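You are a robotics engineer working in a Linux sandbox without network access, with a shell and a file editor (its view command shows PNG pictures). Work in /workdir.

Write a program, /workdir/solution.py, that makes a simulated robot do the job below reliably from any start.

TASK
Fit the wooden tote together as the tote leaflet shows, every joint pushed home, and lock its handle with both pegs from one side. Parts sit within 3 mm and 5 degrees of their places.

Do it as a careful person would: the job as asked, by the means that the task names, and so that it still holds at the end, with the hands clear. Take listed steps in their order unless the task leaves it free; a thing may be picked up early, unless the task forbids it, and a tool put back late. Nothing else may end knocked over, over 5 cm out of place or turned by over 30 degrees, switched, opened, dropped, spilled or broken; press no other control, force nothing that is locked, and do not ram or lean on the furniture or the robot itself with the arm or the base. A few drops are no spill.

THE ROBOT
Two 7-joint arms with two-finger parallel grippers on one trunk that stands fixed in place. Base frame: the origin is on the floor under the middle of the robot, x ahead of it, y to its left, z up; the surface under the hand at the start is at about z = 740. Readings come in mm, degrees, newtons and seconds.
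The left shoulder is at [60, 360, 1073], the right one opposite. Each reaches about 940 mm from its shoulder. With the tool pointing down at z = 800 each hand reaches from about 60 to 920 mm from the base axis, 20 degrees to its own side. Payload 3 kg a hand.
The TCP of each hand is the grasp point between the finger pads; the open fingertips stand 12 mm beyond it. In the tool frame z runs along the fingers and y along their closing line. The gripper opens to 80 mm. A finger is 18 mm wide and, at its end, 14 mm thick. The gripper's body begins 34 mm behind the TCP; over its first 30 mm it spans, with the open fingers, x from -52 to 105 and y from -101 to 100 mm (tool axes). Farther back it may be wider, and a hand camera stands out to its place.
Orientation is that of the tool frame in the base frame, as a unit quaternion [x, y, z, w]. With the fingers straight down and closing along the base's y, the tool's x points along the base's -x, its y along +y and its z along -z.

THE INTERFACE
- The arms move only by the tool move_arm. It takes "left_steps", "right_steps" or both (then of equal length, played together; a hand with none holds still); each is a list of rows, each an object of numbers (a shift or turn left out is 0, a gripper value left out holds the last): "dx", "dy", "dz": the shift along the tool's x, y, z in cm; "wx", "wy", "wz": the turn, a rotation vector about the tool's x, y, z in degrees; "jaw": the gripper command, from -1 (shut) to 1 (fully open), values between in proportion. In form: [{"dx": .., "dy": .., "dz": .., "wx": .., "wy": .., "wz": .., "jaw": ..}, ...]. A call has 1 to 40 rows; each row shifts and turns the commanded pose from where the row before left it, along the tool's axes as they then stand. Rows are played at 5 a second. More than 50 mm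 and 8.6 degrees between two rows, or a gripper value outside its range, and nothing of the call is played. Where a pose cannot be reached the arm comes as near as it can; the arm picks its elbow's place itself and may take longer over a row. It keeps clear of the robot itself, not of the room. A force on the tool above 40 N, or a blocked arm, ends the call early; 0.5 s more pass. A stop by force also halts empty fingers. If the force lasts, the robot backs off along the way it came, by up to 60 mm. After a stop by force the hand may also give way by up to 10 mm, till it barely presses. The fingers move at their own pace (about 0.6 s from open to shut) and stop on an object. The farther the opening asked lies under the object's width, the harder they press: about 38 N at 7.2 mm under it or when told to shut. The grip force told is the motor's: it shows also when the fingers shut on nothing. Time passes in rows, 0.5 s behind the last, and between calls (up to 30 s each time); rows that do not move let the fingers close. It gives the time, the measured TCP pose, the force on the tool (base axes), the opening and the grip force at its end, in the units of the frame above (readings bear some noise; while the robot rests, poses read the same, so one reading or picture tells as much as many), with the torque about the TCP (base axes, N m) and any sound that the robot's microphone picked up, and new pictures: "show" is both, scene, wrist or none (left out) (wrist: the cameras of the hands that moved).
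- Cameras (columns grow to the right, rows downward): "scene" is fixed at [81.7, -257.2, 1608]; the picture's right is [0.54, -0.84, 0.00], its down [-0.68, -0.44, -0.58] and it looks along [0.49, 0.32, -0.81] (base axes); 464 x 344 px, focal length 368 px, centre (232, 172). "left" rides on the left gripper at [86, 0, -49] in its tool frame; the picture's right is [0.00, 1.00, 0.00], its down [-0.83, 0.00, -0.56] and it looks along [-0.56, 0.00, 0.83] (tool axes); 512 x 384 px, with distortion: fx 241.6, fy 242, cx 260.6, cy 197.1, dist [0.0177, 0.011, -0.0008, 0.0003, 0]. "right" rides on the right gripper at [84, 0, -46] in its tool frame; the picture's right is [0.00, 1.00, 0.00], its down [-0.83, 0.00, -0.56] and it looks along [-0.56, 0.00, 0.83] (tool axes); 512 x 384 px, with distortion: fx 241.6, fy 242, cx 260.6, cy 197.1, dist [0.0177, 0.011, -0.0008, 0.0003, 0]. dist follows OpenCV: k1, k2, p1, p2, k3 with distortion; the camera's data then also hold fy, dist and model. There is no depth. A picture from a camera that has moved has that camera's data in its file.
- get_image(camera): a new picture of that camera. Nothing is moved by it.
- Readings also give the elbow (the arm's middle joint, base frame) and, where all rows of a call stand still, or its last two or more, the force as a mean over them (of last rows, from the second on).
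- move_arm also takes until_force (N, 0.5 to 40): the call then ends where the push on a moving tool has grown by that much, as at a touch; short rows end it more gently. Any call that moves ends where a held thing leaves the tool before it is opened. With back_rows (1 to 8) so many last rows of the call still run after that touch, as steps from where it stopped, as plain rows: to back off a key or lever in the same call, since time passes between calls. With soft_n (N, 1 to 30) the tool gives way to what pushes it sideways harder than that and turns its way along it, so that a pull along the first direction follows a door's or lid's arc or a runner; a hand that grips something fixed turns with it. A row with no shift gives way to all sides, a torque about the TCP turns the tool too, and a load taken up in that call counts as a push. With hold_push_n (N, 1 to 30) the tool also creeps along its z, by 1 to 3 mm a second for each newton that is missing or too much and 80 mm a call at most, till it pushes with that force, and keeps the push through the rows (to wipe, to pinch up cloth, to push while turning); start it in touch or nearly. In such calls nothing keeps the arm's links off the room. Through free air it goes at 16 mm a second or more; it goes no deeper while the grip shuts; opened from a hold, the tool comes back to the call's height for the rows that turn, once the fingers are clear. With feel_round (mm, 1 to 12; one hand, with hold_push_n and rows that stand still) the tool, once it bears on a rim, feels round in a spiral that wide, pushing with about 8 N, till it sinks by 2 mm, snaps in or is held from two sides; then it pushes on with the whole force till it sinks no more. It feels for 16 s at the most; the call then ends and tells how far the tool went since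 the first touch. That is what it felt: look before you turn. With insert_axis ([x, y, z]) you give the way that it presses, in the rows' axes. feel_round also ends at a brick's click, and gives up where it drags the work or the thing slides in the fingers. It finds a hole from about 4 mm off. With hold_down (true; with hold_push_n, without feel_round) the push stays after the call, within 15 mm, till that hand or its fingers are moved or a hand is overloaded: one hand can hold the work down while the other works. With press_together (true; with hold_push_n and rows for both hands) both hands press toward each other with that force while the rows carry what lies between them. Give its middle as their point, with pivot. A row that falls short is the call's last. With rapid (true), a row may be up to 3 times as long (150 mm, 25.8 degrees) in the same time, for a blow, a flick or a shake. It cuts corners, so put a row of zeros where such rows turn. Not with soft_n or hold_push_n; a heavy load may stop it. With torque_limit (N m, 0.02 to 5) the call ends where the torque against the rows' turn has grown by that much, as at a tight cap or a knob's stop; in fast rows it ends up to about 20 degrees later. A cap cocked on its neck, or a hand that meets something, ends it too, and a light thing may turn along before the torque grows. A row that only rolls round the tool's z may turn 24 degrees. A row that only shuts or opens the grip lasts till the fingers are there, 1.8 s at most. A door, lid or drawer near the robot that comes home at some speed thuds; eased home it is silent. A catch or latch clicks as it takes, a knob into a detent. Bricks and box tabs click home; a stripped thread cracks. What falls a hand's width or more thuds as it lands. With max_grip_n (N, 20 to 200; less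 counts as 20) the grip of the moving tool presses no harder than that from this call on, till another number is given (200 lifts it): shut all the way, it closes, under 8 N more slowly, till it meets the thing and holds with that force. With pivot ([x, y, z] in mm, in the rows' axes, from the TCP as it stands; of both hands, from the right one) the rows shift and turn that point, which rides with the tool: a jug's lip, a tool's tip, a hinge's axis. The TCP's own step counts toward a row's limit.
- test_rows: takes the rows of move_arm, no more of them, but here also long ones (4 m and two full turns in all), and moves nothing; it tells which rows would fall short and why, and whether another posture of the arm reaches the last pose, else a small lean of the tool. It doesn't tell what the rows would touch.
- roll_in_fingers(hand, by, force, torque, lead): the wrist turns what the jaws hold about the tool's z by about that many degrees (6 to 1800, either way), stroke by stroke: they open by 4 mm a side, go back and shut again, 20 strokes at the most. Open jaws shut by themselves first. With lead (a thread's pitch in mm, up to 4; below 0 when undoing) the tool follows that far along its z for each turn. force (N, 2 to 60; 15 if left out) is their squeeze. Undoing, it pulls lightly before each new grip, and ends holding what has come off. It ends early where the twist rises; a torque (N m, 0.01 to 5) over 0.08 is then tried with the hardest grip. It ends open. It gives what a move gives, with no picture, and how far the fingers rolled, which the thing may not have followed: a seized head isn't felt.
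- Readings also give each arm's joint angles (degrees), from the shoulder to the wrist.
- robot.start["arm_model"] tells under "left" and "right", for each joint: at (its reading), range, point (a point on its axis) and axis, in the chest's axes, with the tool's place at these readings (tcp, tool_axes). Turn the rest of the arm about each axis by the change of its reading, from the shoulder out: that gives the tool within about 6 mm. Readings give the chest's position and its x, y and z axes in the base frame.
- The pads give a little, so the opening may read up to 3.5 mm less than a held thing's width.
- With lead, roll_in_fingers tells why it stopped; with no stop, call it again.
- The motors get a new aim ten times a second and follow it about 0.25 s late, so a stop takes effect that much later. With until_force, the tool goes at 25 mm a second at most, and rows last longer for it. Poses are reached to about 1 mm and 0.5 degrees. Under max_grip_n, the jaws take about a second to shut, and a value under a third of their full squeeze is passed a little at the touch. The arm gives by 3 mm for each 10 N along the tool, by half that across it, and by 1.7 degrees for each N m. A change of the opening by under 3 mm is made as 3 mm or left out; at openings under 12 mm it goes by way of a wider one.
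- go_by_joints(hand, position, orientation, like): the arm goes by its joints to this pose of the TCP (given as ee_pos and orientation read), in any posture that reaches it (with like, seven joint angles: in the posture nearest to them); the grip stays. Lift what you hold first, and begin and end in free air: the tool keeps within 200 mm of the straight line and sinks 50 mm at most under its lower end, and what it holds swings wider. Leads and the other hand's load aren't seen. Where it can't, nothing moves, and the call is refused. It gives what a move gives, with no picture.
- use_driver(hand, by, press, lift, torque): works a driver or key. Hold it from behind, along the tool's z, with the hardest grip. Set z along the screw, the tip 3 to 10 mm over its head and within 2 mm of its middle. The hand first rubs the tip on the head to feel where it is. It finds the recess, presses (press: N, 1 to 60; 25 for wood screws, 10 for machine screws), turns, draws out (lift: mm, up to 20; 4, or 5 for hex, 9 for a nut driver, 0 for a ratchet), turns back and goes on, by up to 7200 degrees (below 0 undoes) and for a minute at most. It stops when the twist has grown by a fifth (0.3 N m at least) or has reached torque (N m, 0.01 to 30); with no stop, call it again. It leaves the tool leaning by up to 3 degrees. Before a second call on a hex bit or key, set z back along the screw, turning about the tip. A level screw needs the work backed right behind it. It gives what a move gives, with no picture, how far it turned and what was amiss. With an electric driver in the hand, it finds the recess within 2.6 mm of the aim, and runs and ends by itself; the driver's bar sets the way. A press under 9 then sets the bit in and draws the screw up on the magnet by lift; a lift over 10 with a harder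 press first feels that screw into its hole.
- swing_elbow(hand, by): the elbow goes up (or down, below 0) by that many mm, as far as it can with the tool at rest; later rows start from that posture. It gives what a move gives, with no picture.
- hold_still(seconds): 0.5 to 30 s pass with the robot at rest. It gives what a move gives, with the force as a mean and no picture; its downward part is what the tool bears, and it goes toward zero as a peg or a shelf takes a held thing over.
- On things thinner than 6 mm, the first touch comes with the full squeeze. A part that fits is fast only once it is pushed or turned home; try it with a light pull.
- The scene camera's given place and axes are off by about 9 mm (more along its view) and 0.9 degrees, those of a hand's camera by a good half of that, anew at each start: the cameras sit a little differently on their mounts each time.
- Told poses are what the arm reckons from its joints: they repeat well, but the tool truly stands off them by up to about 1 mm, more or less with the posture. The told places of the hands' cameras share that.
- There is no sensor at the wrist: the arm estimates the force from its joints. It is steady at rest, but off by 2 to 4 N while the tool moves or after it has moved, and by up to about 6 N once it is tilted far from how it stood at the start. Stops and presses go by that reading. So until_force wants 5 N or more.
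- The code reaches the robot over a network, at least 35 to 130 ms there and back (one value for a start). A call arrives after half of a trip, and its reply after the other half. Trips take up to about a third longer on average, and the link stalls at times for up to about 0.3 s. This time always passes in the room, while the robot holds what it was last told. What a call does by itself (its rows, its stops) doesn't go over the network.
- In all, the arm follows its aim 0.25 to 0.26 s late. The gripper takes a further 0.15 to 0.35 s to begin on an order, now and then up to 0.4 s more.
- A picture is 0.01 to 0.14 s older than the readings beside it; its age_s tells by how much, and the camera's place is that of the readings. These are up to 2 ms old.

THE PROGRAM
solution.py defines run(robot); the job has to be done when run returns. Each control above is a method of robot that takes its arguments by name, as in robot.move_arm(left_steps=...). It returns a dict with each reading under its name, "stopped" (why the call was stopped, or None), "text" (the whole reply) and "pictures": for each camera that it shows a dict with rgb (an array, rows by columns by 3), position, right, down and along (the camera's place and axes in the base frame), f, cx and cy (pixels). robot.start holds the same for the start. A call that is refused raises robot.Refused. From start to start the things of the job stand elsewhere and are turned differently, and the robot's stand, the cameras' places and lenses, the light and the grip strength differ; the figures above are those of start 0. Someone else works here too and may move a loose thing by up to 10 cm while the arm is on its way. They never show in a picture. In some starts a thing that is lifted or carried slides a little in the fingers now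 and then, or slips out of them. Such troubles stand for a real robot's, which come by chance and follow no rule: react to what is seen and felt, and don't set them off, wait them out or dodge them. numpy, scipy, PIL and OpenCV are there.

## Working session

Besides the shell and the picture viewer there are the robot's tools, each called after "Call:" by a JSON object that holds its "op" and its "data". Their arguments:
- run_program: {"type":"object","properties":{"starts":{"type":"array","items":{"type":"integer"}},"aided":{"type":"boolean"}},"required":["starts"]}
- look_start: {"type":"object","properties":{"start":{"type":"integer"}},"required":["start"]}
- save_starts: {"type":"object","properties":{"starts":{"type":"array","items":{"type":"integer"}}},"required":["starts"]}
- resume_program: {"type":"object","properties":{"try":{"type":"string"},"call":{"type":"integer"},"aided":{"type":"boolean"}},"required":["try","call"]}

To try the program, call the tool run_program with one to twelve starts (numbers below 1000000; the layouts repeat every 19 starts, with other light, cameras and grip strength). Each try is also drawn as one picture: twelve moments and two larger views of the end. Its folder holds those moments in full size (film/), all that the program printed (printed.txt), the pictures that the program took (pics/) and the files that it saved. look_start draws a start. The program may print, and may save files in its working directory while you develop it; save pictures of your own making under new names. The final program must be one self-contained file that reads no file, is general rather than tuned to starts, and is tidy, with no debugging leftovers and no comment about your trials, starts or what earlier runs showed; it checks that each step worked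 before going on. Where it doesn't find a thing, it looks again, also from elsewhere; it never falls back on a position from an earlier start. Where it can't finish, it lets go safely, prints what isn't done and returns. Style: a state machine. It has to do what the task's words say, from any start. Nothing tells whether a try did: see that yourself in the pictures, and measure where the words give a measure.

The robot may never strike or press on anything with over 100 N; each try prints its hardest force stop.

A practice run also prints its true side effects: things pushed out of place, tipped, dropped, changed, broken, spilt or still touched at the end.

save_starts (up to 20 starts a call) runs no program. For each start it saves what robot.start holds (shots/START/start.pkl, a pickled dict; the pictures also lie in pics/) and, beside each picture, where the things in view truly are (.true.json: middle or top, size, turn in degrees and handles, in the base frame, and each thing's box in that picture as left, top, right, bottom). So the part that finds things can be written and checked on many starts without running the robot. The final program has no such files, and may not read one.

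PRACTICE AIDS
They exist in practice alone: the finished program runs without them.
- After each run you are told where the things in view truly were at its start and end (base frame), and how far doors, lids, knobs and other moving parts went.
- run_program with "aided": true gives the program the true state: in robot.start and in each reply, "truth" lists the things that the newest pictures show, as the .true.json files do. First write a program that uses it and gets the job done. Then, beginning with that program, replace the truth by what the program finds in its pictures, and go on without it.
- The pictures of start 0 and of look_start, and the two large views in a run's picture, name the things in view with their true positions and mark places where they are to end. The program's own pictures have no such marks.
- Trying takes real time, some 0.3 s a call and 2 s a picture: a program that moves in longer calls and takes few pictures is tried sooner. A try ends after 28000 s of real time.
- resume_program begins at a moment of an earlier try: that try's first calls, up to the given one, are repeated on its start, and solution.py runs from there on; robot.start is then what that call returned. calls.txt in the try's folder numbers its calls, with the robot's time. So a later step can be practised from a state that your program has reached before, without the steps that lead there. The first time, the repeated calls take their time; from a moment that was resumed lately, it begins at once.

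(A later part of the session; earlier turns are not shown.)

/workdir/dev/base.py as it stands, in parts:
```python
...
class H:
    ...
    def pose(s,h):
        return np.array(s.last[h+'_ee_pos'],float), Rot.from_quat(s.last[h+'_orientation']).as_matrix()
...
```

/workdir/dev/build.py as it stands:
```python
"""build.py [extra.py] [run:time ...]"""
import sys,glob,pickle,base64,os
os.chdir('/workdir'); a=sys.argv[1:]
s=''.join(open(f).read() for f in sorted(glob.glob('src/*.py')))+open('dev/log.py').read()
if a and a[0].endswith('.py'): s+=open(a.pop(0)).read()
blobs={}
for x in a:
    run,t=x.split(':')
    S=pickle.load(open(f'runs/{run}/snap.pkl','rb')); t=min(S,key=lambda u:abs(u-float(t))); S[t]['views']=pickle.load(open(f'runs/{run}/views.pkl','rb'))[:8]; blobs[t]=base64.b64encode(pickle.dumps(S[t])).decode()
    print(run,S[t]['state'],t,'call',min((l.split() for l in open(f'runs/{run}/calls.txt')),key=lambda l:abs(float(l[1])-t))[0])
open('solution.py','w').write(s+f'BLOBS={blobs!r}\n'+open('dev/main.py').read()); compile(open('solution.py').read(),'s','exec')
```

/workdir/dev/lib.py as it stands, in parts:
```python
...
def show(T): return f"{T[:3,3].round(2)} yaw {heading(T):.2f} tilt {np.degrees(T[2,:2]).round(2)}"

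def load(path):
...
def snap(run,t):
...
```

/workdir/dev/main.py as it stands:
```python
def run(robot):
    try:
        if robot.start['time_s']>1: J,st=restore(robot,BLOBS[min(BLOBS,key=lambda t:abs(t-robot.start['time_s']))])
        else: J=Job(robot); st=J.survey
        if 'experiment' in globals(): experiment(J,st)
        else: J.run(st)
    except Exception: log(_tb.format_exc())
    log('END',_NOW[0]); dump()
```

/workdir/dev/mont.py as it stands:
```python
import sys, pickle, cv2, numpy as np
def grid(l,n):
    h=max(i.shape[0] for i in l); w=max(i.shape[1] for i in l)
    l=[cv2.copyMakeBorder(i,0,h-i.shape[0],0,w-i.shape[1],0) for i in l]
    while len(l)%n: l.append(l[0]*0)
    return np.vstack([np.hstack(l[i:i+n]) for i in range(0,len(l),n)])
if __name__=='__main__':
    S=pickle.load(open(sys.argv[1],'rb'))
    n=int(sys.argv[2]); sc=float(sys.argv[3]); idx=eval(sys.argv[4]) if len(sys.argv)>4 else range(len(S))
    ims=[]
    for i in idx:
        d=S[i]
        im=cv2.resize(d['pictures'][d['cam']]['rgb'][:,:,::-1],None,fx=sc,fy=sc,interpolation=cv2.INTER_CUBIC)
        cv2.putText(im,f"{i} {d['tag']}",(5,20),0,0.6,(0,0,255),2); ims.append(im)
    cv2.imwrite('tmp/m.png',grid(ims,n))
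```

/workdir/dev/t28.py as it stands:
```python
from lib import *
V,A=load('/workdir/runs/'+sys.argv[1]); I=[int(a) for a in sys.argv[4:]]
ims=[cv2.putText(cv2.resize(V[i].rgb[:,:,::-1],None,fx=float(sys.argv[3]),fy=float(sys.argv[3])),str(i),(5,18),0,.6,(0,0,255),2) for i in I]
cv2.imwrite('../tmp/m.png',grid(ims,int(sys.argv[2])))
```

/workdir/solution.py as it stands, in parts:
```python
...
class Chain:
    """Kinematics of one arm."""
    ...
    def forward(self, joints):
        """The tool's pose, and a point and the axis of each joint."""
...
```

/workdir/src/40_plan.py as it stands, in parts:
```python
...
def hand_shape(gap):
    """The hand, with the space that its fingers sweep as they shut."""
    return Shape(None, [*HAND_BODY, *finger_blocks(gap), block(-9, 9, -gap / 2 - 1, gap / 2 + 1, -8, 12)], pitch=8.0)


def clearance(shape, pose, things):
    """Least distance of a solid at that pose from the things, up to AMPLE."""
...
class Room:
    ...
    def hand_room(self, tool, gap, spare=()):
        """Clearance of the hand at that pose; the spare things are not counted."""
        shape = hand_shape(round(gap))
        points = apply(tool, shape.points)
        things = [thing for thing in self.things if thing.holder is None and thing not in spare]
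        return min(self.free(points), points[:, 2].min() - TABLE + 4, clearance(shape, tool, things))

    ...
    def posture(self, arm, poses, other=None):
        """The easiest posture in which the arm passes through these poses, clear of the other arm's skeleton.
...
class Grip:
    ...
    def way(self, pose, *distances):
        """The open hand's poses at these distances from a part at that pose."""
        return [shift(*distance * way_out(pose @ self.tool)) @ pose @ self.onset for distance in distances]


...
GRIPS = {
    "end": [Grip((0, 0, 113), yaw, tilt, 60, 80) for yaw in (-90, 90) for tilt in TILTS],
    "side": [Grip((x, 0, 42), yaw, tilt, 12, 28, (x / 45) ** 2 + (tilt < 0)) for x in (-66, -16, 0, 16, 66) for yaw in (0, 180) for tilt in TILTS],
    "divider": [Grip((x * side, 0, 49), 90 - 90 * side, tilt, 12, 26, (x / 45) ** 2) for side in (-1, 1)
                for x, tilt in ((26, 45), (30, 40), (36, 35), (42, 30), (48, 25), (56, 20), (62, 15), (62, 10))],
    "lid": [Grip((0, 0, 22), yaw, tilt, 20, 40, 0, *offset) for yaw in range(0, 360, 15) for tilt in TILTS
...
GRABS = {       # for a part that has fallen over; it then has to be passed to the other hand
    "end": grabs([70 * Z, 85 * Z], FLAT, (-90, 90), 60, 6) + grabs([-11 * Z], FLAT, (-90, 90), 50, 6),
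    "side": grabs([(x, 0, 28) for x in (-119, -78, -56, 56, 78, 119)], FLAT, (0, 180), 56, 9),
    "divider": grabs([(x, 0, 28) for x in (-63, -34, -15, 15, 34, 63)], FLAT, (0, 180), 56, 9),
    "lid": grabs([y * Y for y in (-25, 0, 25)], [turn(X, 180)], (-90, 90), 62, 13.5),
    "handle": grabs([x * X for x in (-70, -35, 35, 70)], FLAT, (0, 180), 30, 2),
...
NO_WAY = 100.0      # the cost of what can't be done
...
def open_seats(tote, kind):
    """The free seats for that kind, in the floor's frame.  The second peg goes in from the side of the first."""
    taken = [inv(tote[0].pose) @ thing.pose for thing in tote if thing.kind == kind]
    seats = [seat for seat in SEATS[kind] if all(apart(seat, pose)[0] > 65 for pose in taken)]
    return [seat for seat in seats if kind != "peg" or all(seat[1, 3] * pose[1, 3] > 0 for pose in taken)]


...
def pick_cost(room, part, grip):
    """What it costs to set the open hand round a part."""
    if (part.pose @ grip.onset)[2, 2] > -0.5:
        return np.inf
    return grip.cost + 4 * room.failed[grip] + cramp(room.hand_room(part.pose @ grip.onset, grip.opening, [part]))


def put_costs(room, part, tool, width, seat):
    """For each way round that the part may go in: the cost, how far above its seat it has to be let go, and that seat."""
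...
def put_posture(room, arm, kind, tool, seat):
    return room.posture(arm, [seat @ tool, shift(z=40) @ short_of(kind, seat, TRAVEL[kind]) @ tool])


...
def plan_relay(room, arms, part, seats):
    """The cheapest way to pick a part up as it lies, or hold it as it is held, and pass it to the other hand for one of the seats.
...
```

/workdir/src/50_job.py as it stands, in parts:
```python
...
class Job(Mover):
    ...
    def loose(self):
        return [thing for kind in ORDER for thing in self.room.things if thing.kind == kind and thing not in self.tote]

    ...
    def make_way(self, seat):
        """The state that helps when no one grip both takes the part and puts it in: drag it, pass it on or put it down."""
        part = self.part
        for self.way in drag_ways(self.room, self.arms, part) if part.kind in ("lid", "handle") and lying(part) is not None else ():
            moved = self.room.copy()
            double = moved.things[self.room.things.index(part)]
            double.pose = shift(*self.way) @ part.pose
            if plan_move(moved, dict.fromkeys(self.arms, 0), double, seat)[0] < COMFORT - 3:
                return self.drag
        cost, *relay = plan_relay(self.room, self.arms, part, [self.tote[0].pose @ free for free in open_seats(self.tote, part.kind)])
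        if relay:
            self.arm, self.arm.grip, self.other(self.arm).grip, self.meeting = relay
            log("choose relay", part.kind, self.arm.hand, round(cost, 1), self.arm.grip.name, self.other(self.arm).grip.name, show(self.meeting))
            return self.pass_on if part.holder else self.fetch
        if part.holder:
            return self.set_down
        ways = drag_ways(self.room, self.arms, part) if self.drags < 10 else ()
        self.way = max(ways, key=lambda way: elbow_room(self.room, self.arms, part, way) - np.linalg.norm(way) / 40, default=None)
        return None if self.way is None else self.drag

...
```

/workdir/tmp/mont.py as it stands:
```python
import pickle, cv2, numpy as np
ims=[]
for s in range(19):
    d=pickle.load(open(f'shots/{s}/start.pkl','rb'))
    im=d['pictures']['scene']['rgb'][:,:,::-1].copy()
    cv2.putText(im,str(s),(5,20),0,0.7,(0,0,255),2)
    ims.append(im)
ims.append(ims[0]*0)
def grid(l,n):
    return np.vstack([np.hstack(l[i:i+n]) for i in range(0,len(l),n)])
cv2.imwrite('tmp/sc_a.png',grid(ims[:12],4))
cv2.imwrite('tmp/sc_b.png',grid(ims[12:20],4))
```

```bash
cd /workdir && cat dev/t49.py; echo; cat dev/t50.py; echo; cat dev/lib.py; grep -n "snapshot" -A12 dev/build.py | head -60
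```

```text
from lib import *
G=fit.__globals__
def check(t): return ''
S=pickle.load(open('/workdir/tmp/surveys.pkl','rb'))
keys=sorted(S)[int(sys.argv[1])::2] if sys.argv[1] in '01' else map(int,sys.argv[1].split(','))
_spot=Plan.spot; SP=[]
def spot(s,things,count=3):
    r=_spot(s,things,count); SP.append((things[0].kind,r)); return r
Plan.spot=spot
for s in keys:
    D=S[s][0]; A={}; V=[]; t0=time.time(); SP.clear()
    for d in D:
        a=A.setdefault(d['hand'],FakeArm(d['hand'])); a.hand=d['hand']; a.told_mount=d['told']; a.mount=d['told'].copy()
        p=dict(d['picture']); p['rgb']=cv2.imdecode(p['rgb'],1) if p['rgb'].ndim<3 else p['rgb']; V.append(View(a,p,d['tool'],d['gap']))
    J=object.__new__(Job); J.arms=[A[h] for h in HANDS]; J.room=Room([]); J.start_views=V[:2]; J.rounds=[V[2:8]]
    J.scan=lambda s: J.rounds.pop(0)
    M=[]; G['log']=lambda *a: M.append(np.round(a[1],2)) if a[0]=='survey' else 0
    try: J.survey()
    except IndexError as e: print('FAIL',end=' ')
    marg=[]
    for k,r in SP:
        t=next(t for t in J.room.things if t.kind==k); good=[sc for sc,p in r if np.linalg.norm((p-t.pose)[:2,3])<18]; bad=[sc for sc,p in r if np.linalg.norm((p-t.pose)[:2,3])>=45]
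        marg.append(f'{max(good,default=0):.2f}/{max(bad,default=0):.2f}')
    print(s,*M,*marg,J.room.wall,J.room.leaflet,flush=True)
    if len(sys.argv)>2:
        t=next(t for t in J.room.things if t.kind==sys.argv[2]); ims=[]
        for v in V:
            if v.project(t.pose[None,:3,3])[1][0]:
                u=v.project(t.pose[None,:3,3])[0][0]*2; im=np.pad(draw(v,[t],2,J.room.things),((200,200),(250,250),(0,0))); ims.append(im[int(u[1]):int(u[1])+400,int(u[0]):int(u[0])+500])
        cv2.imwrite(f'../tmp/m{s}.png',grid(ims[:6],3)); print(show(t.pose),[(round(a,2),show(b)) for a,b in dict(SP)[t.kind][:3]],[show(p) for k,p in S[s][1] if k==t.kind])

from lib import *
J=snap(sys.argv[1],float(sys.argv[2])); t0=time.time(); print(J.choose(),J.way,time.time()-t0); p=J.part; print(show(p.pose@crown(p)))
for w in drag_ways(J.room,J.arms,p): print(w,round(elbow_room(J.room,J.arms,p,w),1),end='; ')

import glob, pickle, sys, time
exec(''.join(open(f).read() for f in sorted(glob.glob('/workdir/src/*.py'))))
from mont import grid
np.set_printoptions(precision=2,suppress=True,linewidth=200)
_A=np.radians(34.23)
M0=np.eye(4); M0[:3,:3]=np.array([[0,1,0],[-np.cos(_A),0,-np.sin(_A)],[-np.sin(_A),0,np.cos(_A)]]).T; M0[:3,3]=86,0,-49.3
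class FakeArm:
    def __init__(s,name): s.name=name; s.mount=M0.copy(); s.told_mount=M0.copy(); s.pose=np.eye(4); s.load=None; s.table_tint=np.array([-0.06,-0.12,5.0])
def oldviews(path,arms):
    out=[]
    for d in pickle.load(open(path,'rb')):
        if 'tcp' not in d: out.append(None); continue
        p=d['pictures'][d['cam']]; u,_,vt=np.linalg.svd(np.array([p['right'],p['down'],p['along']]).T)
        T=np.eye(4); T[:3,:3]=u@vt@M0[:3,:3].T; T[:3,3]=d['tcp'][0]
        gap=d['last'][d['cam']+'_finger_gap'] if 'last' in d else 80
        v=View(arms[d['cam']],p,T,gap); v.d=d; out.append(v)
    return out
def draw(view,things,k=2,others=None,label=None):
    im=cv2.resize(view.rgb[:,:,::-1],None,fx=k,fy=k,interpolation=cv2.INTER_CUBIC)
    tones=view.light
    for t in things:
        P,W=visible_edges(view,t,list(things)+list(others or []))
        if not len(P): continue
        T=t.place(view); uv=view.project(apply(T,P))[0]; al=view.project(apply(T,P+W))[0]-uv
        off,c=find_edges(tones,uv,unit(al)[:,::-1]*(-1,1),2)
        for p,o,cc in zip(uv,off,c):
            col=(0,255,0) if abs(o)<0.6 and cc>3 else ((255,255,0) if cc<=3 else (255,0,255))
            cv2.circle(im,tuple((((p+.5)*k-.5)*16).astype(int)),14 if k>1 else 8,col,-1,cv2.LINE_AA,4)
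    if label: cv2.putText(im,label,(5,18),0,0.55,(0,0,255),2)
    return im
def rect(v,T,w,h,k=6,plane='xz',gain=1.0):
    from v0 import ticks
    a,b=np.meshgrid(np.arange(-w*k,w*k+1)/k,np.arange(h[1]*k,h[0]*k-1,-1)/k)
    P=np.zeros((a.size,3)); P[:,'xyz'.index(plane[0])]=a.ravel(); P[:,'xyz'.index(plane[1])]=b.ravel()
    uv=v.pixels(apply(inv(v.camera)@T,P)).reshape(*a.shape,2).astype(np.float32)
    return ticks(cv2.remap(v.rgb[:,:,::-1].copy(),uv[...,0],uv[...,1],cv2.INTER_CUBIC),w,h,k,gain)
def at(x,y,z,yaw): return shift(x,y,z)@turn(Z,yaw)
def show(T): return f"{T[:3,3].round(2)} yaw {heading(T):.2f} tilt {np.degrees(T[2,:2]).round(2)}"

def load(path):
    D=pickle.load(open(path+'/views.pkl','rb')); arms={}; V=[]
    for d in D:
        if d['hand'] not in arms:
            a=arms[d['hand']]=FakeArm(d['hand']); a.hand=d['hand']; a.told_mount=d['told']; a.mount=d['told'].copy()
        if d['picture']['rgb'].ndim<3: d['picture']['rgb']=cv2.imdecode(d['picture']['rgb'],1)
        v=View(arms[d['hand']],d['picture'],d['tool'],d['gap']); v.d=d; v.id=len(V); V.append(v)
    for a in arms.values(): balance(a,V[:8])
    return V,arms
def sheet(V,n=4,k=1.0,path='/workdir/tmp/m.png'):
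    ims=[]
    for i,v in enumerate(V):
        im=cv2.resize(v.rgb[:,:,::-1],None,fx=k,fy=k,interpolation=cv2.INTER_AREA if k<1 else cv2.INTER_CUBIC); cv2.putText(im,str(i),(5,18),0,.6,(0,0,255),2); ims.append(im)
    cv2.imwrite(path,grid(ims,n))
def ortho(V,z=740,xs=(250,1200),ys=(-600,950),res=2.5):
    gx,gy=np.meshgrid(np.arange(xs[1],xs[0],-res),np.arange(ys[1],ys[0],-res),indexing='ij')
    P=np.c_[gx.ravel(),gy.ravel(),np.full(gx.size,z)]
    out=np.zeros((gx.size,3),np.uint8); best=np.full(gx.size,-1.)
    for v in V:
        uv,ok=v.project(P); q=unit(v.camera[:3,3]-P)[:,2]*ok
        m=ok&(q>best); best[m]=q[m]; i=uv[m].round().astype(int); out[m]=v.rgb[i[:,1],i[:,0],::-1]
    im=out.reshape(*gx.shape,3).copy()
    for x in range(300,1200,100): cv2.putText(im,str(x),(0,int((xs[1]-x)/res)+4),0,.35,(0,255,255),1); cv2.line(im,(28,int((xs[1]-x)/res)),(im.shape[1],int((xs[1]-x)/res)),(0,160,160),1) if x%200==0 else 0
    for y in range(-400,1000,200): cv2.putText(im,str(y),(int((ys[1]-y)/res)-10,im.shape[0]-4),0,.35,(0,255,255),1); cv2.line(im,(int((ys[1]-y)/res),0),(int((ys[1]-y)/res),im.shape[0]-15),(0,160,160),1)
    return im
import json
def truth(s):
    out={}
    for f in glob.glob(f'/workdir/shots/{s%19}/pics/*.true.json'):
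        for t in json.load(open(f))['things']: out[(t['name'],tuple(t['centre']))]=t
    return list(out.values())
def true_scene(s):
    """Room built from the saved truth and survey fits."""
    T=truth(s); th=[]; g=lambda n:[t for t in T if t['name']==n]
    for n,k,z in (('tote floor','floor',758),('tote end','end',760),('tote side','side',760),('tote divider','divider',760),('tote lid','lid',746),('tote handle','handle',755)):
        for t in g(n): th.append(Thing(k,at(*t['centre'][:2],z,t['yaw']+(90 if k=='lid' else 0))))
    for t in g('locking peg'): th.append(Thing('peg',at(*t['centre'][:2],760,t['yaw']-90)@shift(-24)))
    of=lambda k:[t for t in th if t.kind==k]
    d=max(of('divider'),key=lambda t:t.pose[1,3]); th.append(Thing('long stand',d.pose@shift(0,27,-20)))
    d=of('side'); T0=d[0].pose.copy(); T0[:3,3]=(d[0].pose[:3,3]+d[1].pose[:3,3])/2; th.append(Thing('short stand',T0@shift(z=-20)))
    d=of('peg'); T0=d[0].pose.copy(); T0[:3,3]=(d[0].pose[:3,3]+d[1].pose[:3,3])/2; th.append(Thing('peg rest',T0@shift(27,0,-20)))
    w=max((t['centre'] for t in g('wing nut')),key=lambda c:c[1])
    r=Room(th); r.wall,r.leaflet=w[1]+1030,w[0]+288
    r.bare=cKDTree(np.stack(np.meshgrid(np.arange(340,r.leaflet,4),np.arange(-300,r.wall,4)),-1).reshape(-1,2)); return r
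def fake_arms():
    st=pickle.load(open('/workdir/shots/0/start.pkl','rb')); A=[]
    for h in HANDS:
        a=FakeArm(h); a.hand=h; a.side=1 if h=='left' else -1; a.chain=Chain(st,h); A.append(a)
    return A
QUIET=[]
def log(*a): QUIET or print(*a)
def told(b): return f"m {b.match:.2f}/{b.count} {(untwist(inv(b.first)@b.frame)*[1,1,1,57,57,57]).round(1)}"
def check(t): return ''
def snap(run,t):
    S=pickle.load(open(f'/workdir/runs/{run}/snap.pkl','rb')); S=S[min(S,key=lambda u:abs(u-t))]
    memo=pickle.loads(S['memo']); O={f'@{i}':object.__new__(globals()[c]) for i,(c,_) in memo.items()}
    def dec(x):
        if isinstance(x,str): return O.get(x,x)
        if type(x) is tuple and len(x)==2 and isinstance(x[0],str) and x[0]=='tree': return cKDTree(x[1])
        if type(x) in (list,tuple): return type(x)(dec(y) for y in x)
        return {k:dec(v) for k,v in x.items()} if isinstance(x,dict) else x
    for i,(c,d) in memo.items():
        o=O[f'@{i}']; vars(o).update(dec(d))
        if c=='Thing': o.shape=SHAPES[o.kind]
    J=O[S['root']]; J.room.failed=collections.Counter(); return J
```

```bash
cd /workdir && for d in runs/0[2-5]*; do [ -f $d/log.txt ] || continue; if ! grep -q "on purpose" $d/log.txt; then grep -H "LOST" $d/log.txt | cut -c6-130; fi; done | head -40; ls runs | sed 's/_start.*//' | uniq -c | awk '$1>3{printf "%s:%s ",$2,$1}'
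```

```text
034_start30/log.txt:LOST divider [686.1 358.2 848.6] yaw -153.67 tilt [33.15  0.62] from [654.08 342.35 759.43] yaw 25.95 til
034_start30/log.txt:LOST divider [708.4 313.8 848.2] yaw -153.52 tilt [32.78  0.47] from [675.96 297.39 759.37] yaw 25.95 til
039_start41/log.txt:LOST divider [743.6 405.9 974.4] yaw -169.44 tilt [15.15  0.14] from [683.35 394.59 760.06] yaw 10.50 til
039_start44/log.txt:LOST divider [609.  352.6 849. ] yaw -178.41 tilt [40.63  1.43] from [582.59 350.88 760.24] yaw 0.23 tilt
039_start46/log.txt:LOST divider [639.3 406.9 848.4] yaw 159.79 tilt [36.69 -1.02] from [612.96 416.34 759.82] yaw -19.26 til
039_start47/log.txt:LOST peg [390.8 230.4 955.6] yaw -87.57 tilt [ 0.   -0.16] from [492.   -34.62 760.11] yaw -19.53 tilt [ 
039_start51/log.txt:LOST lid [761.1 212.6 803.7] yaw 31.80 tilt [0. 0.] from [760.73 212.13 746.7 ] yaw -13.28 tilt [0.05 0.0
046_start71/log.txt:LOST end [595.7 418.2 962.5] yaw 64.58 tilt [0.07 0.32] from [595.68 418.51 759.43] yaw -25.51 tilt [0.01
046_start74/log.txt:LOST lid [527.1 167.9 898.2] yaw 142.08 tilt [0.07 0.22] from [753.54 233.97 746.17] yaw 173.76 tilt [-0.
046_start74/log.txt:LOST handle [763.6 -46.4 949.2] yaw -83.19 tilt [-0.01  0.16] from [ 781.29 -115.01  755.58] yaw -83.39 t
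050_start102/log.txt:LOST end [571.2 398.9 962.3] yaw 57.23 tilt [0.26 0.01] from [571.5  399.17 759.1 ] yaw -32.54 tilt [-0.
050_start104/log.txt:LOST handle [529.8 118.  969.3] yaw -4.70 tilt [-0.13 -0.34] from [784.81 -68.32 755.37] yaw 99.91 tilt 
051_start108/log.txt:LOST divider [752.  406.7 855.2] yaw -162.65 tilt [ 9.62 -0.95] from [693.84 387.99 758.83] yaw 17.56 ti
051_start108/log.txt:LOST lid [760.5 211.  857.8] yaw 31.58 tilt [-0.28  0.16] from [760.36 211.37 745.36] yaw -13.14 tilt [ 
051_start108/log.txt:LOST handle [777.8 -26.7 946.8] yaw -85.19 tilt [ -0.06 -10.02] from [791.98 -25.35 754.89] yaw -85.02 t
051_start114/log.txt:LOST lid [760.5 242.1 808.7] yaw 156.64 tilt [14.45  0.26] from [759.18 242.19 746.07] yaw 6.27 tilt [ 0
055_start122/log.txt:LOST divider [638.6 406.4 972.1] yaw 160.00 tilt [36.46 -0.64] from [611.45 415.78 759.31] yaw -19.33 ti
055_start126/log.txt:LOST lid [718.3 164.4 808.2] yaw 71.04 tilt [-0.16  0.03] from [718.81 164.09 745.81] yaw -63.98 tilt [ 
008:12 015:4 016:4 019:8 034:12 039:8 042:4 045:4 046:4 050:8 051:12 055:12 058:4 
```

```bash
cd /workdir/dev && grep -n "  see side" ../runs/058_start134/log.txt | cut -c1-120 | sed -n 8,24p; python t28.py 058_start134 3 0.8 48 49 50 51 60 62 2>&1 | tail -3
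```

```text
140:  see side 52 m 0.92/780 [-0.1 -0.7 -0.2 -1.1 -0.1  0.2] true-est [ 0.6  0.7 -0.7]
149:  see side 58 m 0.30/1796 [ 0.8  0.8  0.8 -1.4 -1.  -2.2] true-est [28.7  3.  -5.4]
153:  see side 58 m 0.92/1472 [ 0.  -0.1 -0.  -0.1 -0.1  0. ] true-est [ 0.2  0.6 -1. ]
163:  see side 63 m 0.92/691 [-0.5  0.1 -0.1 -0.9  0.   0. ] true-est [ 1.  -0.2 -0.9]
164:  see side 64 m 0.89/952 [ 0.   0.2  0.3  1.   0.  -0. ] true-est [ 0.7 -0.3 -1.1]
173:  see side 70 m 0.22/1937 [ 3.7  0.6  0.4  1.8  3.4 -0.5] true-est [-54.2   2.  -26.1]
177:  see side 70 m 0.94/1546 [ 0.1 -0.1 -0.1 -0.  -0.  -0. ] true-est [ 0.1  0.7 -0.7]
187:  see side 74 m 0.81/339 [-0.9 -0.   1.3  0.4  0.   0.1] true-est [ 0.2  0.6 -0.6]
195:  see side 80 m 0.87/1778 [ 2.8  0.6  0.1 -0.4 -0.2 -0. ] true-est [ 0.5  0.  -1.4]
197:  see side 80 m 0.95/1546 [ 0.1 -0.  -0.1  0.1 -0.  -0. ] true-est [ 0.1  0.6 -0.6]
207:  see side 84 m 0.95/345 [ 0.6  0.  -0.3  0.6  0.   0.2] true-est [ 0.7 -0.3 -0.9]
215:  see side 90 m 0.89/1668 [ 1.5  0.4  1.  -0.3 -0.5 -0.1] true-est [ 0.5  0.3 -1.4]
217:  see side 90 m 0.95/1551 [-0.   0.   0.2 -0.1  0.1 -0.1] true-est [ 0.2  0.7 -1. ]
227:  see side 94 m 0.89/337 [-1.   0.1  0.3  0.5  0.1  0.1] true-est [ 0.6  0.6 -0.6]
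235:  see side 100 m 0.88/1742 [-4.   0.7 -1.5 -0.2 -0.  -0. ] true-est [ 0.4  0.6 -1.4]
237:  see side 100 m 0.95/1556 [ 0.  0. -0.  0. -0. -0.] true-est [ 0.2  0.7 -0.7]
247:  see side 104 m 0.95/328 [-0.4  0.5  0.   0.4  0.1  0. ] true-est [ 0.7  0.4 -0.8]
```

View /workdir/tmp/m.png

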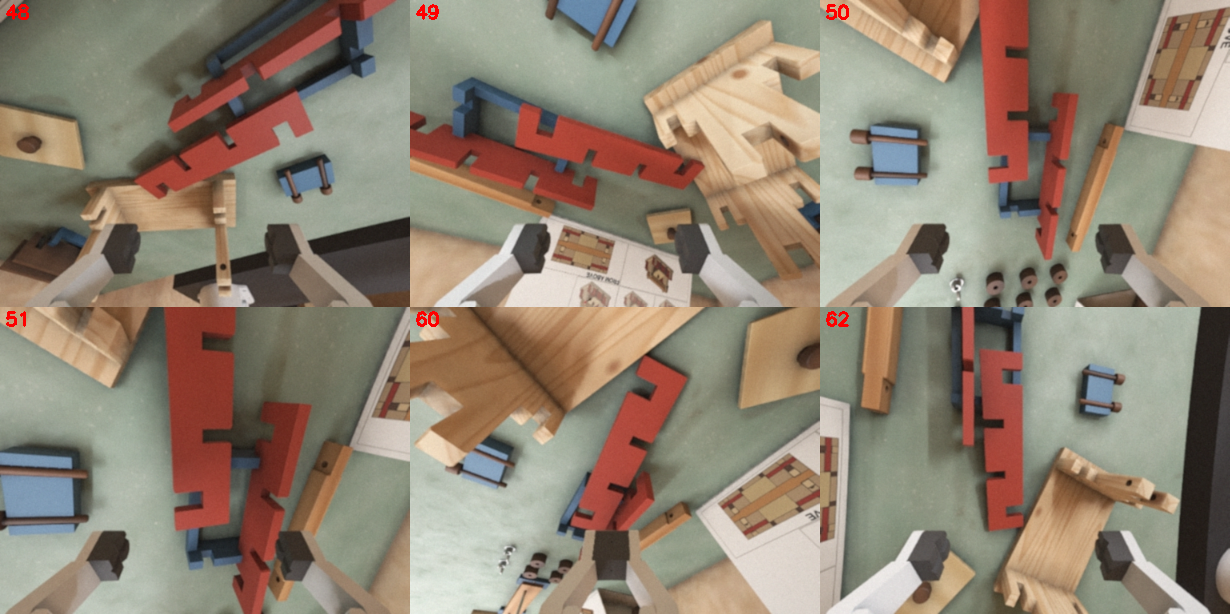

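```bash
cd /workdir/dev && cat > t58.py <<'E'
from lib import *
J=snap(sys.argv[1],float(sys.argv[2])); p=J.part if len(sys.argv)<4 else [t for t in J.loose() if t.kind==sys.argv[3]][int(sys.argv[4])]; room=J.room
print(p.kind,show(p.pose))
for t in room.things: print('  ',t.kind,show(t.pose),t in J.tote)
R=sorted(((room.hand_room(p.pose@g.onset,g.opening,[p]),pick_cost(room,p,g),g) for g in GRABS[p.kind]+GRIPS[p.kind][::3] if (p.pose@g.onset)[2,2]<-0.5),key=lambda r:(r[1],-r[0]))
for r,c,g in R[:6]: print(round(r,1),round(c,1),g.name,[round(room.posture(a,g.way(p.pose,0,90))[0],1) for a in J.arms])
t0=time.time(); r=plan_relay(room,J.arms,p,[J.tote[0].pose@f for f in open_seats(J.tote,p.kind)]); print(r[0],[x.name for x in r[2:4]],time.time()-t0)
for f in open_seats(J.tote,p.kind):
    print('put',sorted((round(g.cost+c+put_posture(room,a,p.kind,g.tool,pose)[0],1),a.hand) for a in J.arms for g in GRIPS[p.kind] for c,_,pose in put_costs(room,p,g.tool,g.width,J.tote[0].pose@f) if c<NO_WAY)[:3])
E
python t58.py 058_start134 653.7; python t58.py 058_start134 1060.7 | grep -v "^   "; python t58.py 058_start132 169.5 end 0| grep -v "^   "; grep -h -A6 "choose relay" ../runs/0[3-5]*/log.txt | grep "choose relay\| gap " | cut -c1-110 | paste -s | sed 's/choose relay/\n/g' | grep gap | head -50
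```

```text
side [562.41  95.55 746.92] yaw 77.70 tilt [-0.04 57.3 ]
   floor [519.09 233.72 759.38] yaw 66.41 tilt [-0.05  0.24] True
   long stand [534.47 580.53 740.64] yaw 5.51 tilt [-0.03 -0.03] False
   divider [543.1  494.48 761.43] yaw 5.73 tilt [ -0.39 -21.5 ] False
   divider [537.07 554.78 760.22] yaw 5.67 tilt [-0.2   0.81] False
   end [479.07 142.08 759.48] yaw -23.59 tilt [-0.24 -0.05] True
   end [559.11 325.36 759.29] yaw 156.41 tilt [0.24 0.05] True
   short stand [671.42 -40.27 741.09] yaw 91.46 tilt [ 0.08 -0.06] False
   side [698.13 -39.51 760.67] yaw 91.55 tilt [ 0.28 -0.52] False
   side [562.41  95.55 746.92] yaw 77.70 tilt [-0.04 57.3 ] False
   peg rest [479.37 -20.15 741.85] yaw -2.02 tilt [-0.02  0.09] False
   peg [452.53 -43.47 763.31] yaw -2.29 tilt [-0.18  0.09] False
   peg [454.36   5.47 763.15] yaw -2.01 tilt [-0.73  0.09] False
   lid [748.9  298.11 747.01] yaw 135.39 tilt [0.01 0.01] False
   handle [799.05 -78.68 755.72] yaw 84.27 tilt [0.03 0.04] False
-1.3 inf (array([-119.  ,   11.22,   28.  ]), 0, 20, 0, 0) [np.float64(3.6), np.float64(0.0)]
-1.3 inf (array([-119.  ,   11.22,   28.  ]), 0, -20, 0, 0) [np.float64(3.6), np.float64(2.7)]
-1.7 inf (array([-119.,    9.,   28.]), 0, 0, 0, 0) [np.float64(0.8), np.float64(0.0)]
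-1.7 inf (array([-119.,    9.,   28.]), 0, 0, 0, 0) [np.float64(0.2), inf]
-2.3 inf (array([-119.  ,   13.44,   28.  ]), 0, 40, 0, 0) [inf, np.float64(1.1)]
-2.4 inf (array([-119.  ,   13.44,   28.  ]), 0, 40, 0, 0) [np.float64(0.1), np.float64(1.2)]
100.0 [] 0.7217011451721191
put [(np.float64(1.0), 'left'), (np.float64(1.0), 'left'), (np.float64(1.0), 'left')]
put [(np.float64(1.0), 'left'), (np.float64(1.0), 'left'), (np.float64(1.0), 'left')]
side [554.44  56.59 747.23] yaw 77.41 tilt [-0.02 57.3 ]
-1.6 inf (array([-78.,   9.,  28.]), 0, 0, 0, 0) [np.float64(0.8), np.float64(0.0)]
-1.6 inf (array([-78.,   9.,  28.]), 0, 0, 0, 0) [np.float64(0.2), inf]
-1.6 inf (array([-78.  ,  11.22,  28.  ]), 0, -20, 0, 0) [inf, np.float64(0.4)]
-1.6 inf (array([-78.  ,  11.22,  28.  ]), 0, 20, 0, 0) [np.float64(0.1), np.float64(0.4)]
-1.6 inf (array([-78.  ,  11.22,  28.  ]), 0, 20, 0, 0) [np.float64(3.6), np.float64(0.0)]
-1.6 inf (array([-78.  ,  11.22,  28.  ]), 0, -20, 0, 0) [np.float64(3.6), np.float64(2.6)]
100.0 [] 0.7064375877380371
put [(np.float64(1.0), 'left'), (np.float64(1.0), 'left'), (np.float64(1.0), 'left')]
put [(np.float64(1.0), 'left'), (np.float64(1.0), 'left'), (np.float64(1.0), 'left')]
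end [606.61 476.71 759.72] yaw 1.98 tilt [0.   0.11]
14.0 0.2 ((0, 0, 113), -90, 15, 0, 0) [np.float64(0.1), inf]
14.0 0.2 ((0, 0, 113), 90, -15, 0, 0) [np.float64(0.4), inf]
5.9 1.8 ((0, 0, 113), -90, -30, 0, 0) [np.float64(0.2), inf]
5.9 1.8 ((0, 0, 113), 90, 30, 0, 0) [np.float64(0.2), inf]
4.3 6.1 (array([  0.  , -10.44,  85.  ]), 0, -40, 0, 0) [np.float64(0.3), inf]
-0.5 inf (array([  0.  , -10.44,  85.  ]), 0, -40, 0, 0) [np.float64(0.5), inf]
100.0 [] 0.9828658103942871
put [(np.float64(0.0), 'left'), (np.float64(0.0), 'left'), (np.float64(0.0), 'left')]
put [(np.float64(0.0), 'left'), (np.float64(0.0), 'left'), (np.float64(0.0), 'left')]
 side left 4.1 (array([-78.,   8.,  28.]), 0, 0, 0, -15) ((16, 0, 42), 180, 0, 0, 0) [ 595.16  -14	  gap 56.5 [-2.1 -2.6 -3.4]	
 handle left 2.9 (array([70.  , -4.22,  0.  ]), 0, -20, 0, 0) ((0, 0, 7), 180, 20, 0, 0) [ 583.27 	  gap 29.8 [ 1.7 -1.1  1.4]	
 handle left 1.3 (array([70.  , -4.22,  0.  ]), 0, -20, 0, 0) ((0, 0, 7), 180, 20, 0, 0) [ 582.86 	  gap 26.4 [1.1 0.7 0. ]	
 handle left 2.6 (array([-70.,  -2.,   0.]), 0, 0, 0, 0) ((35, 0, 7), 0, 20, 0, 0) [ 546.51   -8.9	  gap 29.9 [ 2.5 -0.5 -0.1]	
 handle left 1.1 (array([-70.,  -2.,   0.]), 0, 0, 0, 0) ((35, 0, 7), 180, 0, 0, 0) [ 549.92  -14.	  gap 26.3 [-0.9  1.4 -0.1]	
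 side right 2.9 (array([119.,   8.,  28.]), 0, 0, 0, 0) ((0, 0, 42), 0, 0, 0, 0) [ 606.85   42.73 	  gap 55.8 [2.3 0.9 3.7]	
 side right 0.9 (array([119.,   8.,  28.]), 0, 0, 0, 0) ((0, 0, 42), 0, 0, 0, 0) [ 606.98   42.43 	  gap 11.9 [-1.4  3.5  2.1]	
 divider left 5.9 (array([-34.,   8.,  28.]), 0, 0, 0, 0) ((26, 0, 49), 0, 45, 0, 0) [ 583.88   30	  gap 55.5 [ 0.6 -0.2 -0.8]	
 divider right 7.1 (array([-63.,   8.,  28.]), 0, 0, 0, 0) ((26, 0, 49), 0, 45, 0, 0) [ 517.48   -	  gap 55.5 [-0.1 -0.3  0.7]	
 divider right 7.0 (array([15.,  8., 28.]), 0, 0, 0, 0) ((-26, 0, 49), 180, 45, 0, 0) [ 576.48  -3	  gap 55.5 [-0.4 -0.1  0.4]	
 divider left 6.4 (array([34., -9., 28.]), 0, 0, 0, 0) ((-26, 0, 49), 180, 45, 0, 0) [ 482.52   38	  gap 55.5 [-0.3 -1.4  0.3]	
 divider left 5.4 (array([34., -9., 28.]), 0, 0, 0, 0) ((-26, 0, 49), 180, 45, 0, 0) [ 482.15   38	  gap 11.8 [ 0.6 -0.9 -0.3]	
 handle left 1.9 (array([-70.  ,   4.22,   0.  ]), 0, 20, 0, 0) ((0, 0, 7), 0, 20, 0, 0) [ 468.77 	  gap 29.8 [ 0.9 -0.5 -1.3]	
 handle left 1.6 (array([-70.  ,   4.22,   0.  ]), 0, -20, 0, 0) ((0, 0, 7), 0, 20, 0, 0) [ 583.27	  gap 29.8 [0.6 1.5 0.2]	
 handle left 1.3 (array([-70.  ,   4.22,   0.  ]), 0, -20, 0, 0) ((0, 0, 7), 0, 20, 0, 0) [ 583.49	  gap 26.0 [-2.  -2.7 -1.4]	
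 side left 6.2 (array([ 78.  , -11.22,  28.  ]), 0, 20, 0, 0) ((0, 0, 42), 0, 0, 0, 0) [ 578.44   	  gap 0.0 [-0.7 -2.2  6.8]	
 side left 9.8 (array([-56.  , -11.22,  28.  ]), 0, 20, 0, 0) ((16, 0, 42), 180, 0, 0, 0) [ 449.58	  gap 0.0 [-0.8 -0.2  0.4]	
 side right 1.8 (array([119.,  -9.,  28.]), 0, 0, 0, 0) ((0, 0, 42), 0, 0, 0, 0) [ 491.34    8.37 	  gap 55.6 [-1.4  0.8  0. ]	
 side right 1.1 (array([119.,  -9.,  28.]), 0, 0, 0, 0) ((0, 0, 42), 0, 0, 0, 0) [ 491.2    8.6 10	  gap 12.0 [0.  1.5 0.6]	
 divider left 7.5 (array([34.,  9., 28.]), 0, 0, 0, 0) ((-26, 0, 49), 180, 45, 0, 0) [ 522.93   10	  gap 55.5 [1.  0.5 1. ]	
 divider left 7.2 (array([34.,  9., 28.]), 0, 0, 0, 0) ((-26, 0, 49), 180, 45, 0, 0) [ 522.93   10	  gap 55.5 [1.1 1.5 0.8]	
 divider left 5.1 (array([34.,  9., 28.]), 0, 0, 0, 0) ((-26, 0, 49), 180, 45, 0, 0) [ 523.26   10	  gap 11.8 [-2.8 -1.7  0.3]
```

```bash
cd /workdir/dev && cat >> t58.py <<'E'
for r,c,g in [x for x in R if x[2].name[2]==0 and x[2].name[4]==0][:12:2]:
    print(g.name[0],[(t.kind,round(c,1)) for t in room.things if t is not p and (c:=clearance(hand_shape(g.opening),p.pose@g.onset,[t]))<6])
E
python t58.py 058_start134 1060.7 | tail -6; python t58.py 058_start132 169.5 end 1| grep -v "^   "; grep -n "def finger_blocks" -A10 ../src/10_shapes.py; sed -n 1,86p ../src/00_head.py | grep -n "def " 
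```

```text
[-78.   9.  28.] [('short stand', np.float64(-0.7)), ('peg rest', np.float64(-1.6)), ('peg', np.float64(1.9))]
[-119.    9.   28.] [('short stand', np.float64(3.9)), ('peg rest', np.float64(-2.3)), ('peg', np.float64(-1.5))]
[-56.   9.  28.] [('short stand', np.float64(-3.8)), ('peg rest', np.float64(1.8)), ('peg', np.float64(-4.2))]
[-78.   9.  28.] [('short stand', np.float64(1.1)), ('peg rest', np.float64(-4.4)), ('peg', np.float64(-3.2))]
[-56.   9.  28.] [('short stand', np.float64(-2.8)), ('peg rest', np.float64(-3.5)), ('peg', np.float64(-3.8))]
[-78.   9.  28.] [('short stand', np.float64(-5.3)), ('side', np.float64(-0.7)), ('peg rest', np.float64(5.6)), ('peg', np.float64(4.3))]
end [656.92 354.18 817.81] yaw -34.13 tilt [-15.1   52.04]
14.0 0.0 (array([ 0.,  6., 70.]), 0, 0, 0, 0) [np.float64(0.2), inf]
14.0 0.0 (array([ 0.,  6., 70.]), 0, 0, 0, 0) [np.float64(0.2), inf]
10.4 0.1 (array([ 0.,  6., 85.]), 0, 0, 0, 0) [np.float64(0.2), np.float64(4.0)]
10.4 0.1 (array([ 0.,  6., 85.]), 0, 0, 0, 0) [np.float64(0.2), np.float64(3.7)]
14.0 0.3 (array([ 0.  ,  8.22, 70.  ]), 0, -20, 0, 0) [np.float64(0.0), inf]
14.0 0.3 (array([ 0.  ,  8.22, 70.  ]), 0, 20, 0, 0) [np.float64(0.5), np.float64(0.8)]
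1.0368932601285135 [(array([ 0.,  6., 70.]), 0, 0, 0, 0), ((0, 0, 113), 90, 0, 0, 0)] 2.124774217605591
put [(np.float64(0.0), 'left'), (np.float64(0.0), 'left'), (np.float64(0.0), 'left')]
put [(np.float64(0.0), 'left'), (np.float64(0.0), 'left'), (np.float64(0.0), 'left')]
[ 0.  6. 70.] []
[ 0.  6. 85.] []
[ 0.  6. 70.] []
[ 0.  6. 85.] []
[ 0.  6. 70.] [('floor', np.float64(5.1))]
[ 0.  6. 85.] [('floor', np.float64(0.1))]
25:def shift(x=0.0, y=0.0, z=0.0):
31:def spin(vector):
36:def turn(axis, degrees):
42:def twist(step):
49:def untwist(pose):
56:def apply(pose, points):
60:def unit(vectors):
64:def apart(a, b):
70:def heading(pose):
74:def slant(pose):
79:def footing(pose):
```

```bash
cd /workdir && cat src/10_shapes.py
```

```text
# ---------------------------------------------------------------- drawings of the things

def block(x0, x1, y0, y1, z0, z1):
    return np.array([[x0, y0, z0], [x1, y1, z1]], float)


def both(x0, x1, y0, y1, z0, z1):
    """A block and its mirror image in x."""
    return [block(x0, x1, y0, y1, z0, z1), block(-x1, -x0, y0, y1, z0, z1)]


def block_edges(blocks, pitch):
    """Points along the edges of a union of blocks, with their directions."""
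    cuts = [np.unique(blocks[:, :, k]) for k in range(3)]
    cells = np.stack(np.meshgrid(*[(c[1:] + c[:-1]) / 2 for c in cuts], indexing="ij"), -1)
    inside = (cells[..., None, :] > blocks[:, 0]) & (cells[..., None, :] < blocks[:, 1])
    solid = np.pad(inside.all(-1).any(-1), 1).astype(int)
    points, ways = [], []
    for k in range(3):
        a, b = (k + 1) % 3, (k + 2) % 3
        grid = solid.transpose(a, b, k)
        corner = (grid[1:, 1:] + grid[:-1, 1:] + grid[1:, :-1] + grid[:-1, :-1]) % 2
        for i, j in zip(*np.nonzero(corner.any(-1))):
            ends = cuts[k][np.nonzero(np.diff(corner[i, j]))[0]]
            for start, stop in ends.reshape(-1, 2):
                count = max(2, round((stop - start) / pitch))
                run = np.zeros((count, 3))
                run[:, a], run[:, b] = cuts[a][i], cuts[b][j]
                run[:, k] = start + (stop - start) * (np.arange(count) + 1) / (count + 1)
                points.append(run)
                ways.append(np.tile(np.eye(3)[k], (count, 1)))
    return points, ways


def ring(centre, axis, radius, count=20):
    """Points round a circle about one of the axes, with their directions."""
    a, b = np.eye(3)[(axis + 1) % 3], np.eye(3)[(axis + 2) % 3]
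    angle = np.arange(count)[:, None] * 2 * np.pi / count
    return centre + radius * (np.cos(angle) * a + np.sin(angle) * b), np.cos(angle) * b - np.sin(angle) * a


class Shape:
    """A solid made of blocks and round rods (axis, a point on it, length from there, radius).

    rims are circles to be seen on it; fills are blocks that show no edges of their own.
    """

    def __init__(self, paint, blocks=(), rods=(), rims=(), fills=(), pitch=4.0):
        self.paint, self.rods = paint, [(axis, np.array(foot, float), length, radius) for axis, foot, length, radius in rods]
        points, ways = block_edges(np.array(blocks), pitch) if len(blocks) else ([], [])
        for rim in rims:
            circle, directions = ring(*rim)
            points.append(circle)
            ways.append(directions)
        self.points, self.ways = np.vstack(points), np.vstack(ways)
        self.blocks = np.array([*blocks, *fills]).reshape(-1, 2, 3)
        hulls = []
        for axis, foot, length, radius in self.rods:
            hulls.append(np.array([foot - radius, foot + radius]))
            hulls[-1][:, axis] = foot[axis], foot[axis] + length
        self.hull = np.array([*self.blocks, *hulls])
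        self.bounds = np.array([self.hull[:, 0].min(0), self.hull[:, 1].max(0)])
        self.radius = np.linalg.norm(np.abs(self.bounds).max(0))

    def grid(self):
        """Points some 8 mm apart through the box round the solid."""
        lines = [np.linspace(low, high, int((high - low) / 8) + 2) for low, high in self.bounds.T]
        return np.stack(np.meshgrid(*lines), -1).reshape(-1, 3)

    def edges(self, eye):
        """Edge points and directions, with the outlines of the rods as seen from eye."""
        points, ways = [self.points], [self.ways]
        for axis, foot, length, radius in self.rods:
            along = np.eye(3)[axis]
            out = (eye - foot) * (1 - along)
            near = min(radius / max(np.linalg.norm(out), 1e-6), 1.0)
            line = foot + along * np.arange(2, length - 1, min(radius / 1.5, 2.5))[:, None]
            for side in (-1, 1):
                points.append(line + radius * (near * unit(out) + side * np.sqrt(1 - near ** 2) * np.cross(along, unit(out))))
                ways.append(np.tile(along, (len(line), 1)))
        return np.vstack(points), np.vstack(ways)

    def hides(self, eye, points, slack=0.35):
        """Which of the points lie behind or inside this solid, seen from eye."""
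        rays = points - eye
        rays[np.abs(rays) < 1e-6] = 1e-6
        hidden = crosses(self.bounds[None] + np.array([[slack], [-slack]]), eye, rays)
        which = np.nonzero(hidden)[0]
        rays = rays[which]
        hit = np.zeros(len(rays), bool)
        if len(self.blocks):
            hit |= crosses(self.blocks + np.array([[slack], [-slack]]), eye, rays)
        for axis, foot, length, radius in self.rods:
            rest, start = [k for k in range(3) if k != axis], eye - foot
            span = np.sort((np.array([slack, length - slack]) - start[axis]) / rays[:, [axis]], 1).clip(0, 1)
            nearest = (-(rays[:, rest] @ start[rest]) / (rays[:, rest] ** 2).sum(1)).clip(span[:, 0], span[:, 1])
            close = np.linalg.norm(start[rest] + nearest[:, None] * rays[:, rest], axis=1) < radius - slack
            hit |= close & (span[:, 1] > span[:, 0])
        hidden[which] = hit
        return hidden

    def distance(self, points):
        """Distance of each point from the solid; below zero inside it."""
        out = np.maximum(self.hull[:, 0] - points[:, None], points[:, None] - self.hull[:, 1])
        return (np.linalg.norm(out.clip(0), axis=2) + out.max(2).clip(None, 0)).min(1)


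def crosses(blocks, eye, rays):
    """Which of the stretches from eye to eye + ray pass through one of the blocks."""
    a, b = (blocks[:, 0] - eye) / rays[:, None], (blocks[:, 1] - eye) / rays[:, None]
    return (np.minimum(a, b).max(2).clip(0) < np.maximum(a, b).min(2).clip(None, 1)).any(1)


def rack(length, width, slots):
    """A board stand: two slotted rails along y, joined at their ends."""
    cuts = [-length, *[at + side * gap for at, gap in slots for side in (-1, 1)], length]
    teeth = [b for y0, y1 in zip(cuts[::2], cuts[1::2]) for b in both(width - 12, width, y0, y1, 0, 36)]
    ties = [block(-width, width, -length, 12 - length, 0, 20), block(-width, width, length - 12, length, 0, 20)]
    return Shape("blue", teeth + ties + both(width - 12, width, -length, length, 0, 20))


SHAPES = {
    "floor": Shape("pine", [block(-90.6, 90.6, -70, 70, -18, 0), *both(109.4, 130, -70, 70, -18, 0),
                    block(-130, 130, 25.4, 70, -18, 0), block(-130, 130, -70, -25.4, -18, 0)]),
    "end": Shape("pine", [block(-25, 25, -9, 9, -17, 28), block(-70, 70, -9, 9, 0, 28), block(-43.6, 43.6, -9, 9, 0, 56),
                  block(-30, 30, -9, 9, 0, 105), *both(56.4, 70, -9, 9, 0, 56), *both(9.4, 30, -9, 9, 0, 135)],
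                 rims=[((x, 0, 120), 0, 4.6) for x in (-30, -9.4, 9.4, 30)]),
    "side": Shape("red", [block(-90.6, 90.6, -6, 6, 0, 28), block(-31.6, 31.6, -6, 6, 0, 55.1), block(-30.8, 30.8, -6, 6, 0, 56),
                   *both(44.4, 90.6, -6, 6, 0, 55.1), *both(45.2, 130, -6, 6, 28, 56), *both(109.4, 130, -6, 6, 0, 56)],
                  fills=[*both(30.4, 31.2, -6, 6, 54.7, 55.5), *both(44.8, 45.6, -6, 6, 54.7, 55.5)]),
    "divider": Shape("brown", [block(-70, 70, -6, 6, 28, 56), block(-43.6, 43.6, -6, 6, 0, 56), *both(56.4, 70, -6, 6, 0, 56)]),
    "lid": Shape("pine", [block(-44, 44, -56, 56, 0, 7), block(-31, 31, -43, 43, -6, 7)], rods=[(2, (0, 0, 7), 8, 7), (2, (0, 0, 15), 12, 10)],
                 rims=[((0, 0, z), 2, radius) for z, radius in ((7, 7), (15, 10), (27, 10))]),
    "handle": Shape("orange", both(90, 130, -9, 9, -15, 15), [(0, (-86, y, z), 172, 4) for y in (-9, 9) for z in (-11, 11)],
                    rims=[*[((x, y, 0), 1, 4.6) for x in (-100, 100) for y in (-9, 9)],
                          *[((x, y, z), 2, 4) for x in (-86, 86) for y in (-9, 9) for z in (-11, 11)]],
                    fills=[block(-100, 100, -9.4, 9.4, -15.4, 15.4), block(-86, 86, -13, 13, -11.5, 11.5)]),
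    "peg": Shape("brown", rods=[(0, (-16, 0, 0), 16, 9), (0, (0, 0, 0), 61, 4)],
                 rims=[((x, 0, 0), 0, radius) for x, radius in ((-15.7, 8.7), (-0.3, 8.7), (0, 4), (63, 2.8))]),
    "fork top": Shape("pine", [block(0.2, 20.6, -9, 9, 14.9, 15), block(39.4, 59.8, -9, 9, 14.9, 15)], pitch=1.5),
    "long stand": rack(101, 40, [(-77, 6.5), (-27, 6.5), (25, 9.5), (77, 9.5)]),
    "short stand": rack(50, 72, [(-26, 6.5), (26, 6.5)]),
    "peg rest": Shape("blue", [block(-25, 25, -40, 40, 0, 16), block(-25, 25, -20.5, 20.5, 0, 21),
                       block(-25, 25, 29.5, 40, 0, 21), block(-25, 25, -40, -29.5, 0, 21)]),
}
```

```bash
cd /workdir && cat dev/build.py | head -80; grep -n "136[0-9]\.[0-9]" runs/058_start135/calls.txt | head
```

```text
"""build.py [extra.py] [run:time ...]"""
import sys,glob,pickle,base64,os
os.chdir('/workdir'); a=sys.argv[1:]
s=''.join(open(f).read() for f in sorted(glob.glob('src/*.py')))+open('dev/log.py').read()
if a and a[0].endswith('.py'): s+=open(a.pop(0)).read()
blobs={}
for x in a:
    run,t=x.split(':')
    S=pickle.load(open(f'runs/{run}/snap.pkl','rb')); t=min(S,key=lambda u:abs(u-float(t))); S[t]['views']=pickle.load(open(f'runs/{run}/views.pkl','rb'))[:8]; blobs[t]=base64.b64encode(pickle.dumps(S[t])).decode()
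    print(run,S[t]['state'],t,'call',min((l.split() for l in open(f'runs/{run}/calls.txt')),key=lambda l:abs(float(l[1])-t))[0])
open('solution.py','w').write(s+f'BLOBS={blobs!r}\n'+open('dev/main.py').read()); compile(open('solution.py').read(),'s','exec')
615:615 1360.6 s move_arm
616:616 1361.7 s move_arm
617:617 1364.4 s move_arm
618:618 1365.6 s move_arm
619:619 1367.0 s move_arm
620:620 1368.1 s move_arm
621:621 1369.3 s move_arm
```

```bash
cd /workdir && cat dev/main.py; cat > tmp/x_ref.py <<'E'
def run(robot):
    st=pickle.load(open('/workdir/shots/2/start.pkl','rb')) if 0 else None
    ch=Chain(robot.start,'right') if 'arm_model' in robot.start else None
    print(list(robot.start))
    j0=np.array(robot.start['right_joint angles']); print(j0, robot.start['left_joint angles'], robot.start['left_ee_pos'])
    last=np.array([70.46,49.54,-0.01,57.41,-32.68,105.1,-46.59])
    def go(j):
        T=ch.forward(j)[0]
        try:
            r=robot.go_by_joints(hand='right',position=T[:3,3].tolist(),like=j.tolist(),orientation=Rotation.from_matrix(T[:3,:3]).as_quat().tolist())
            print('ok',T[:3,3].round(),np.round(r['right_joint angles'])); return True
        except robot.Refused as e: print('refused',T[:3,3].round(),j.round(),e); return False
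    for f in (1,0.9,0.75,0.5,0.25):
        if go(j0+f*(last-j0)): break
    for f in (1,0.9,0.8,0.7):
        if go(j0+f*(last-j0)): break
E
cat src/*.py > solution.py; echo "def log(*a): pass" >> solution.py; cat tmp/x_ref.py >> solution.py
```

```text
def run(robot):
    try:
        if robot.start['time_s']>1: J,st=restore(robot,BLOBS[min(BLOBS,key=lambda t:abs(t-robot.start['time_s']))])
        else: J=Job(robot); st=J.survey
        if 'experiment' in globals(): experiment(J,st)
        else: J.run(st)
    except Exception: log(_tb.format_exc())
    log('END',_NOW[0]); dump()
```

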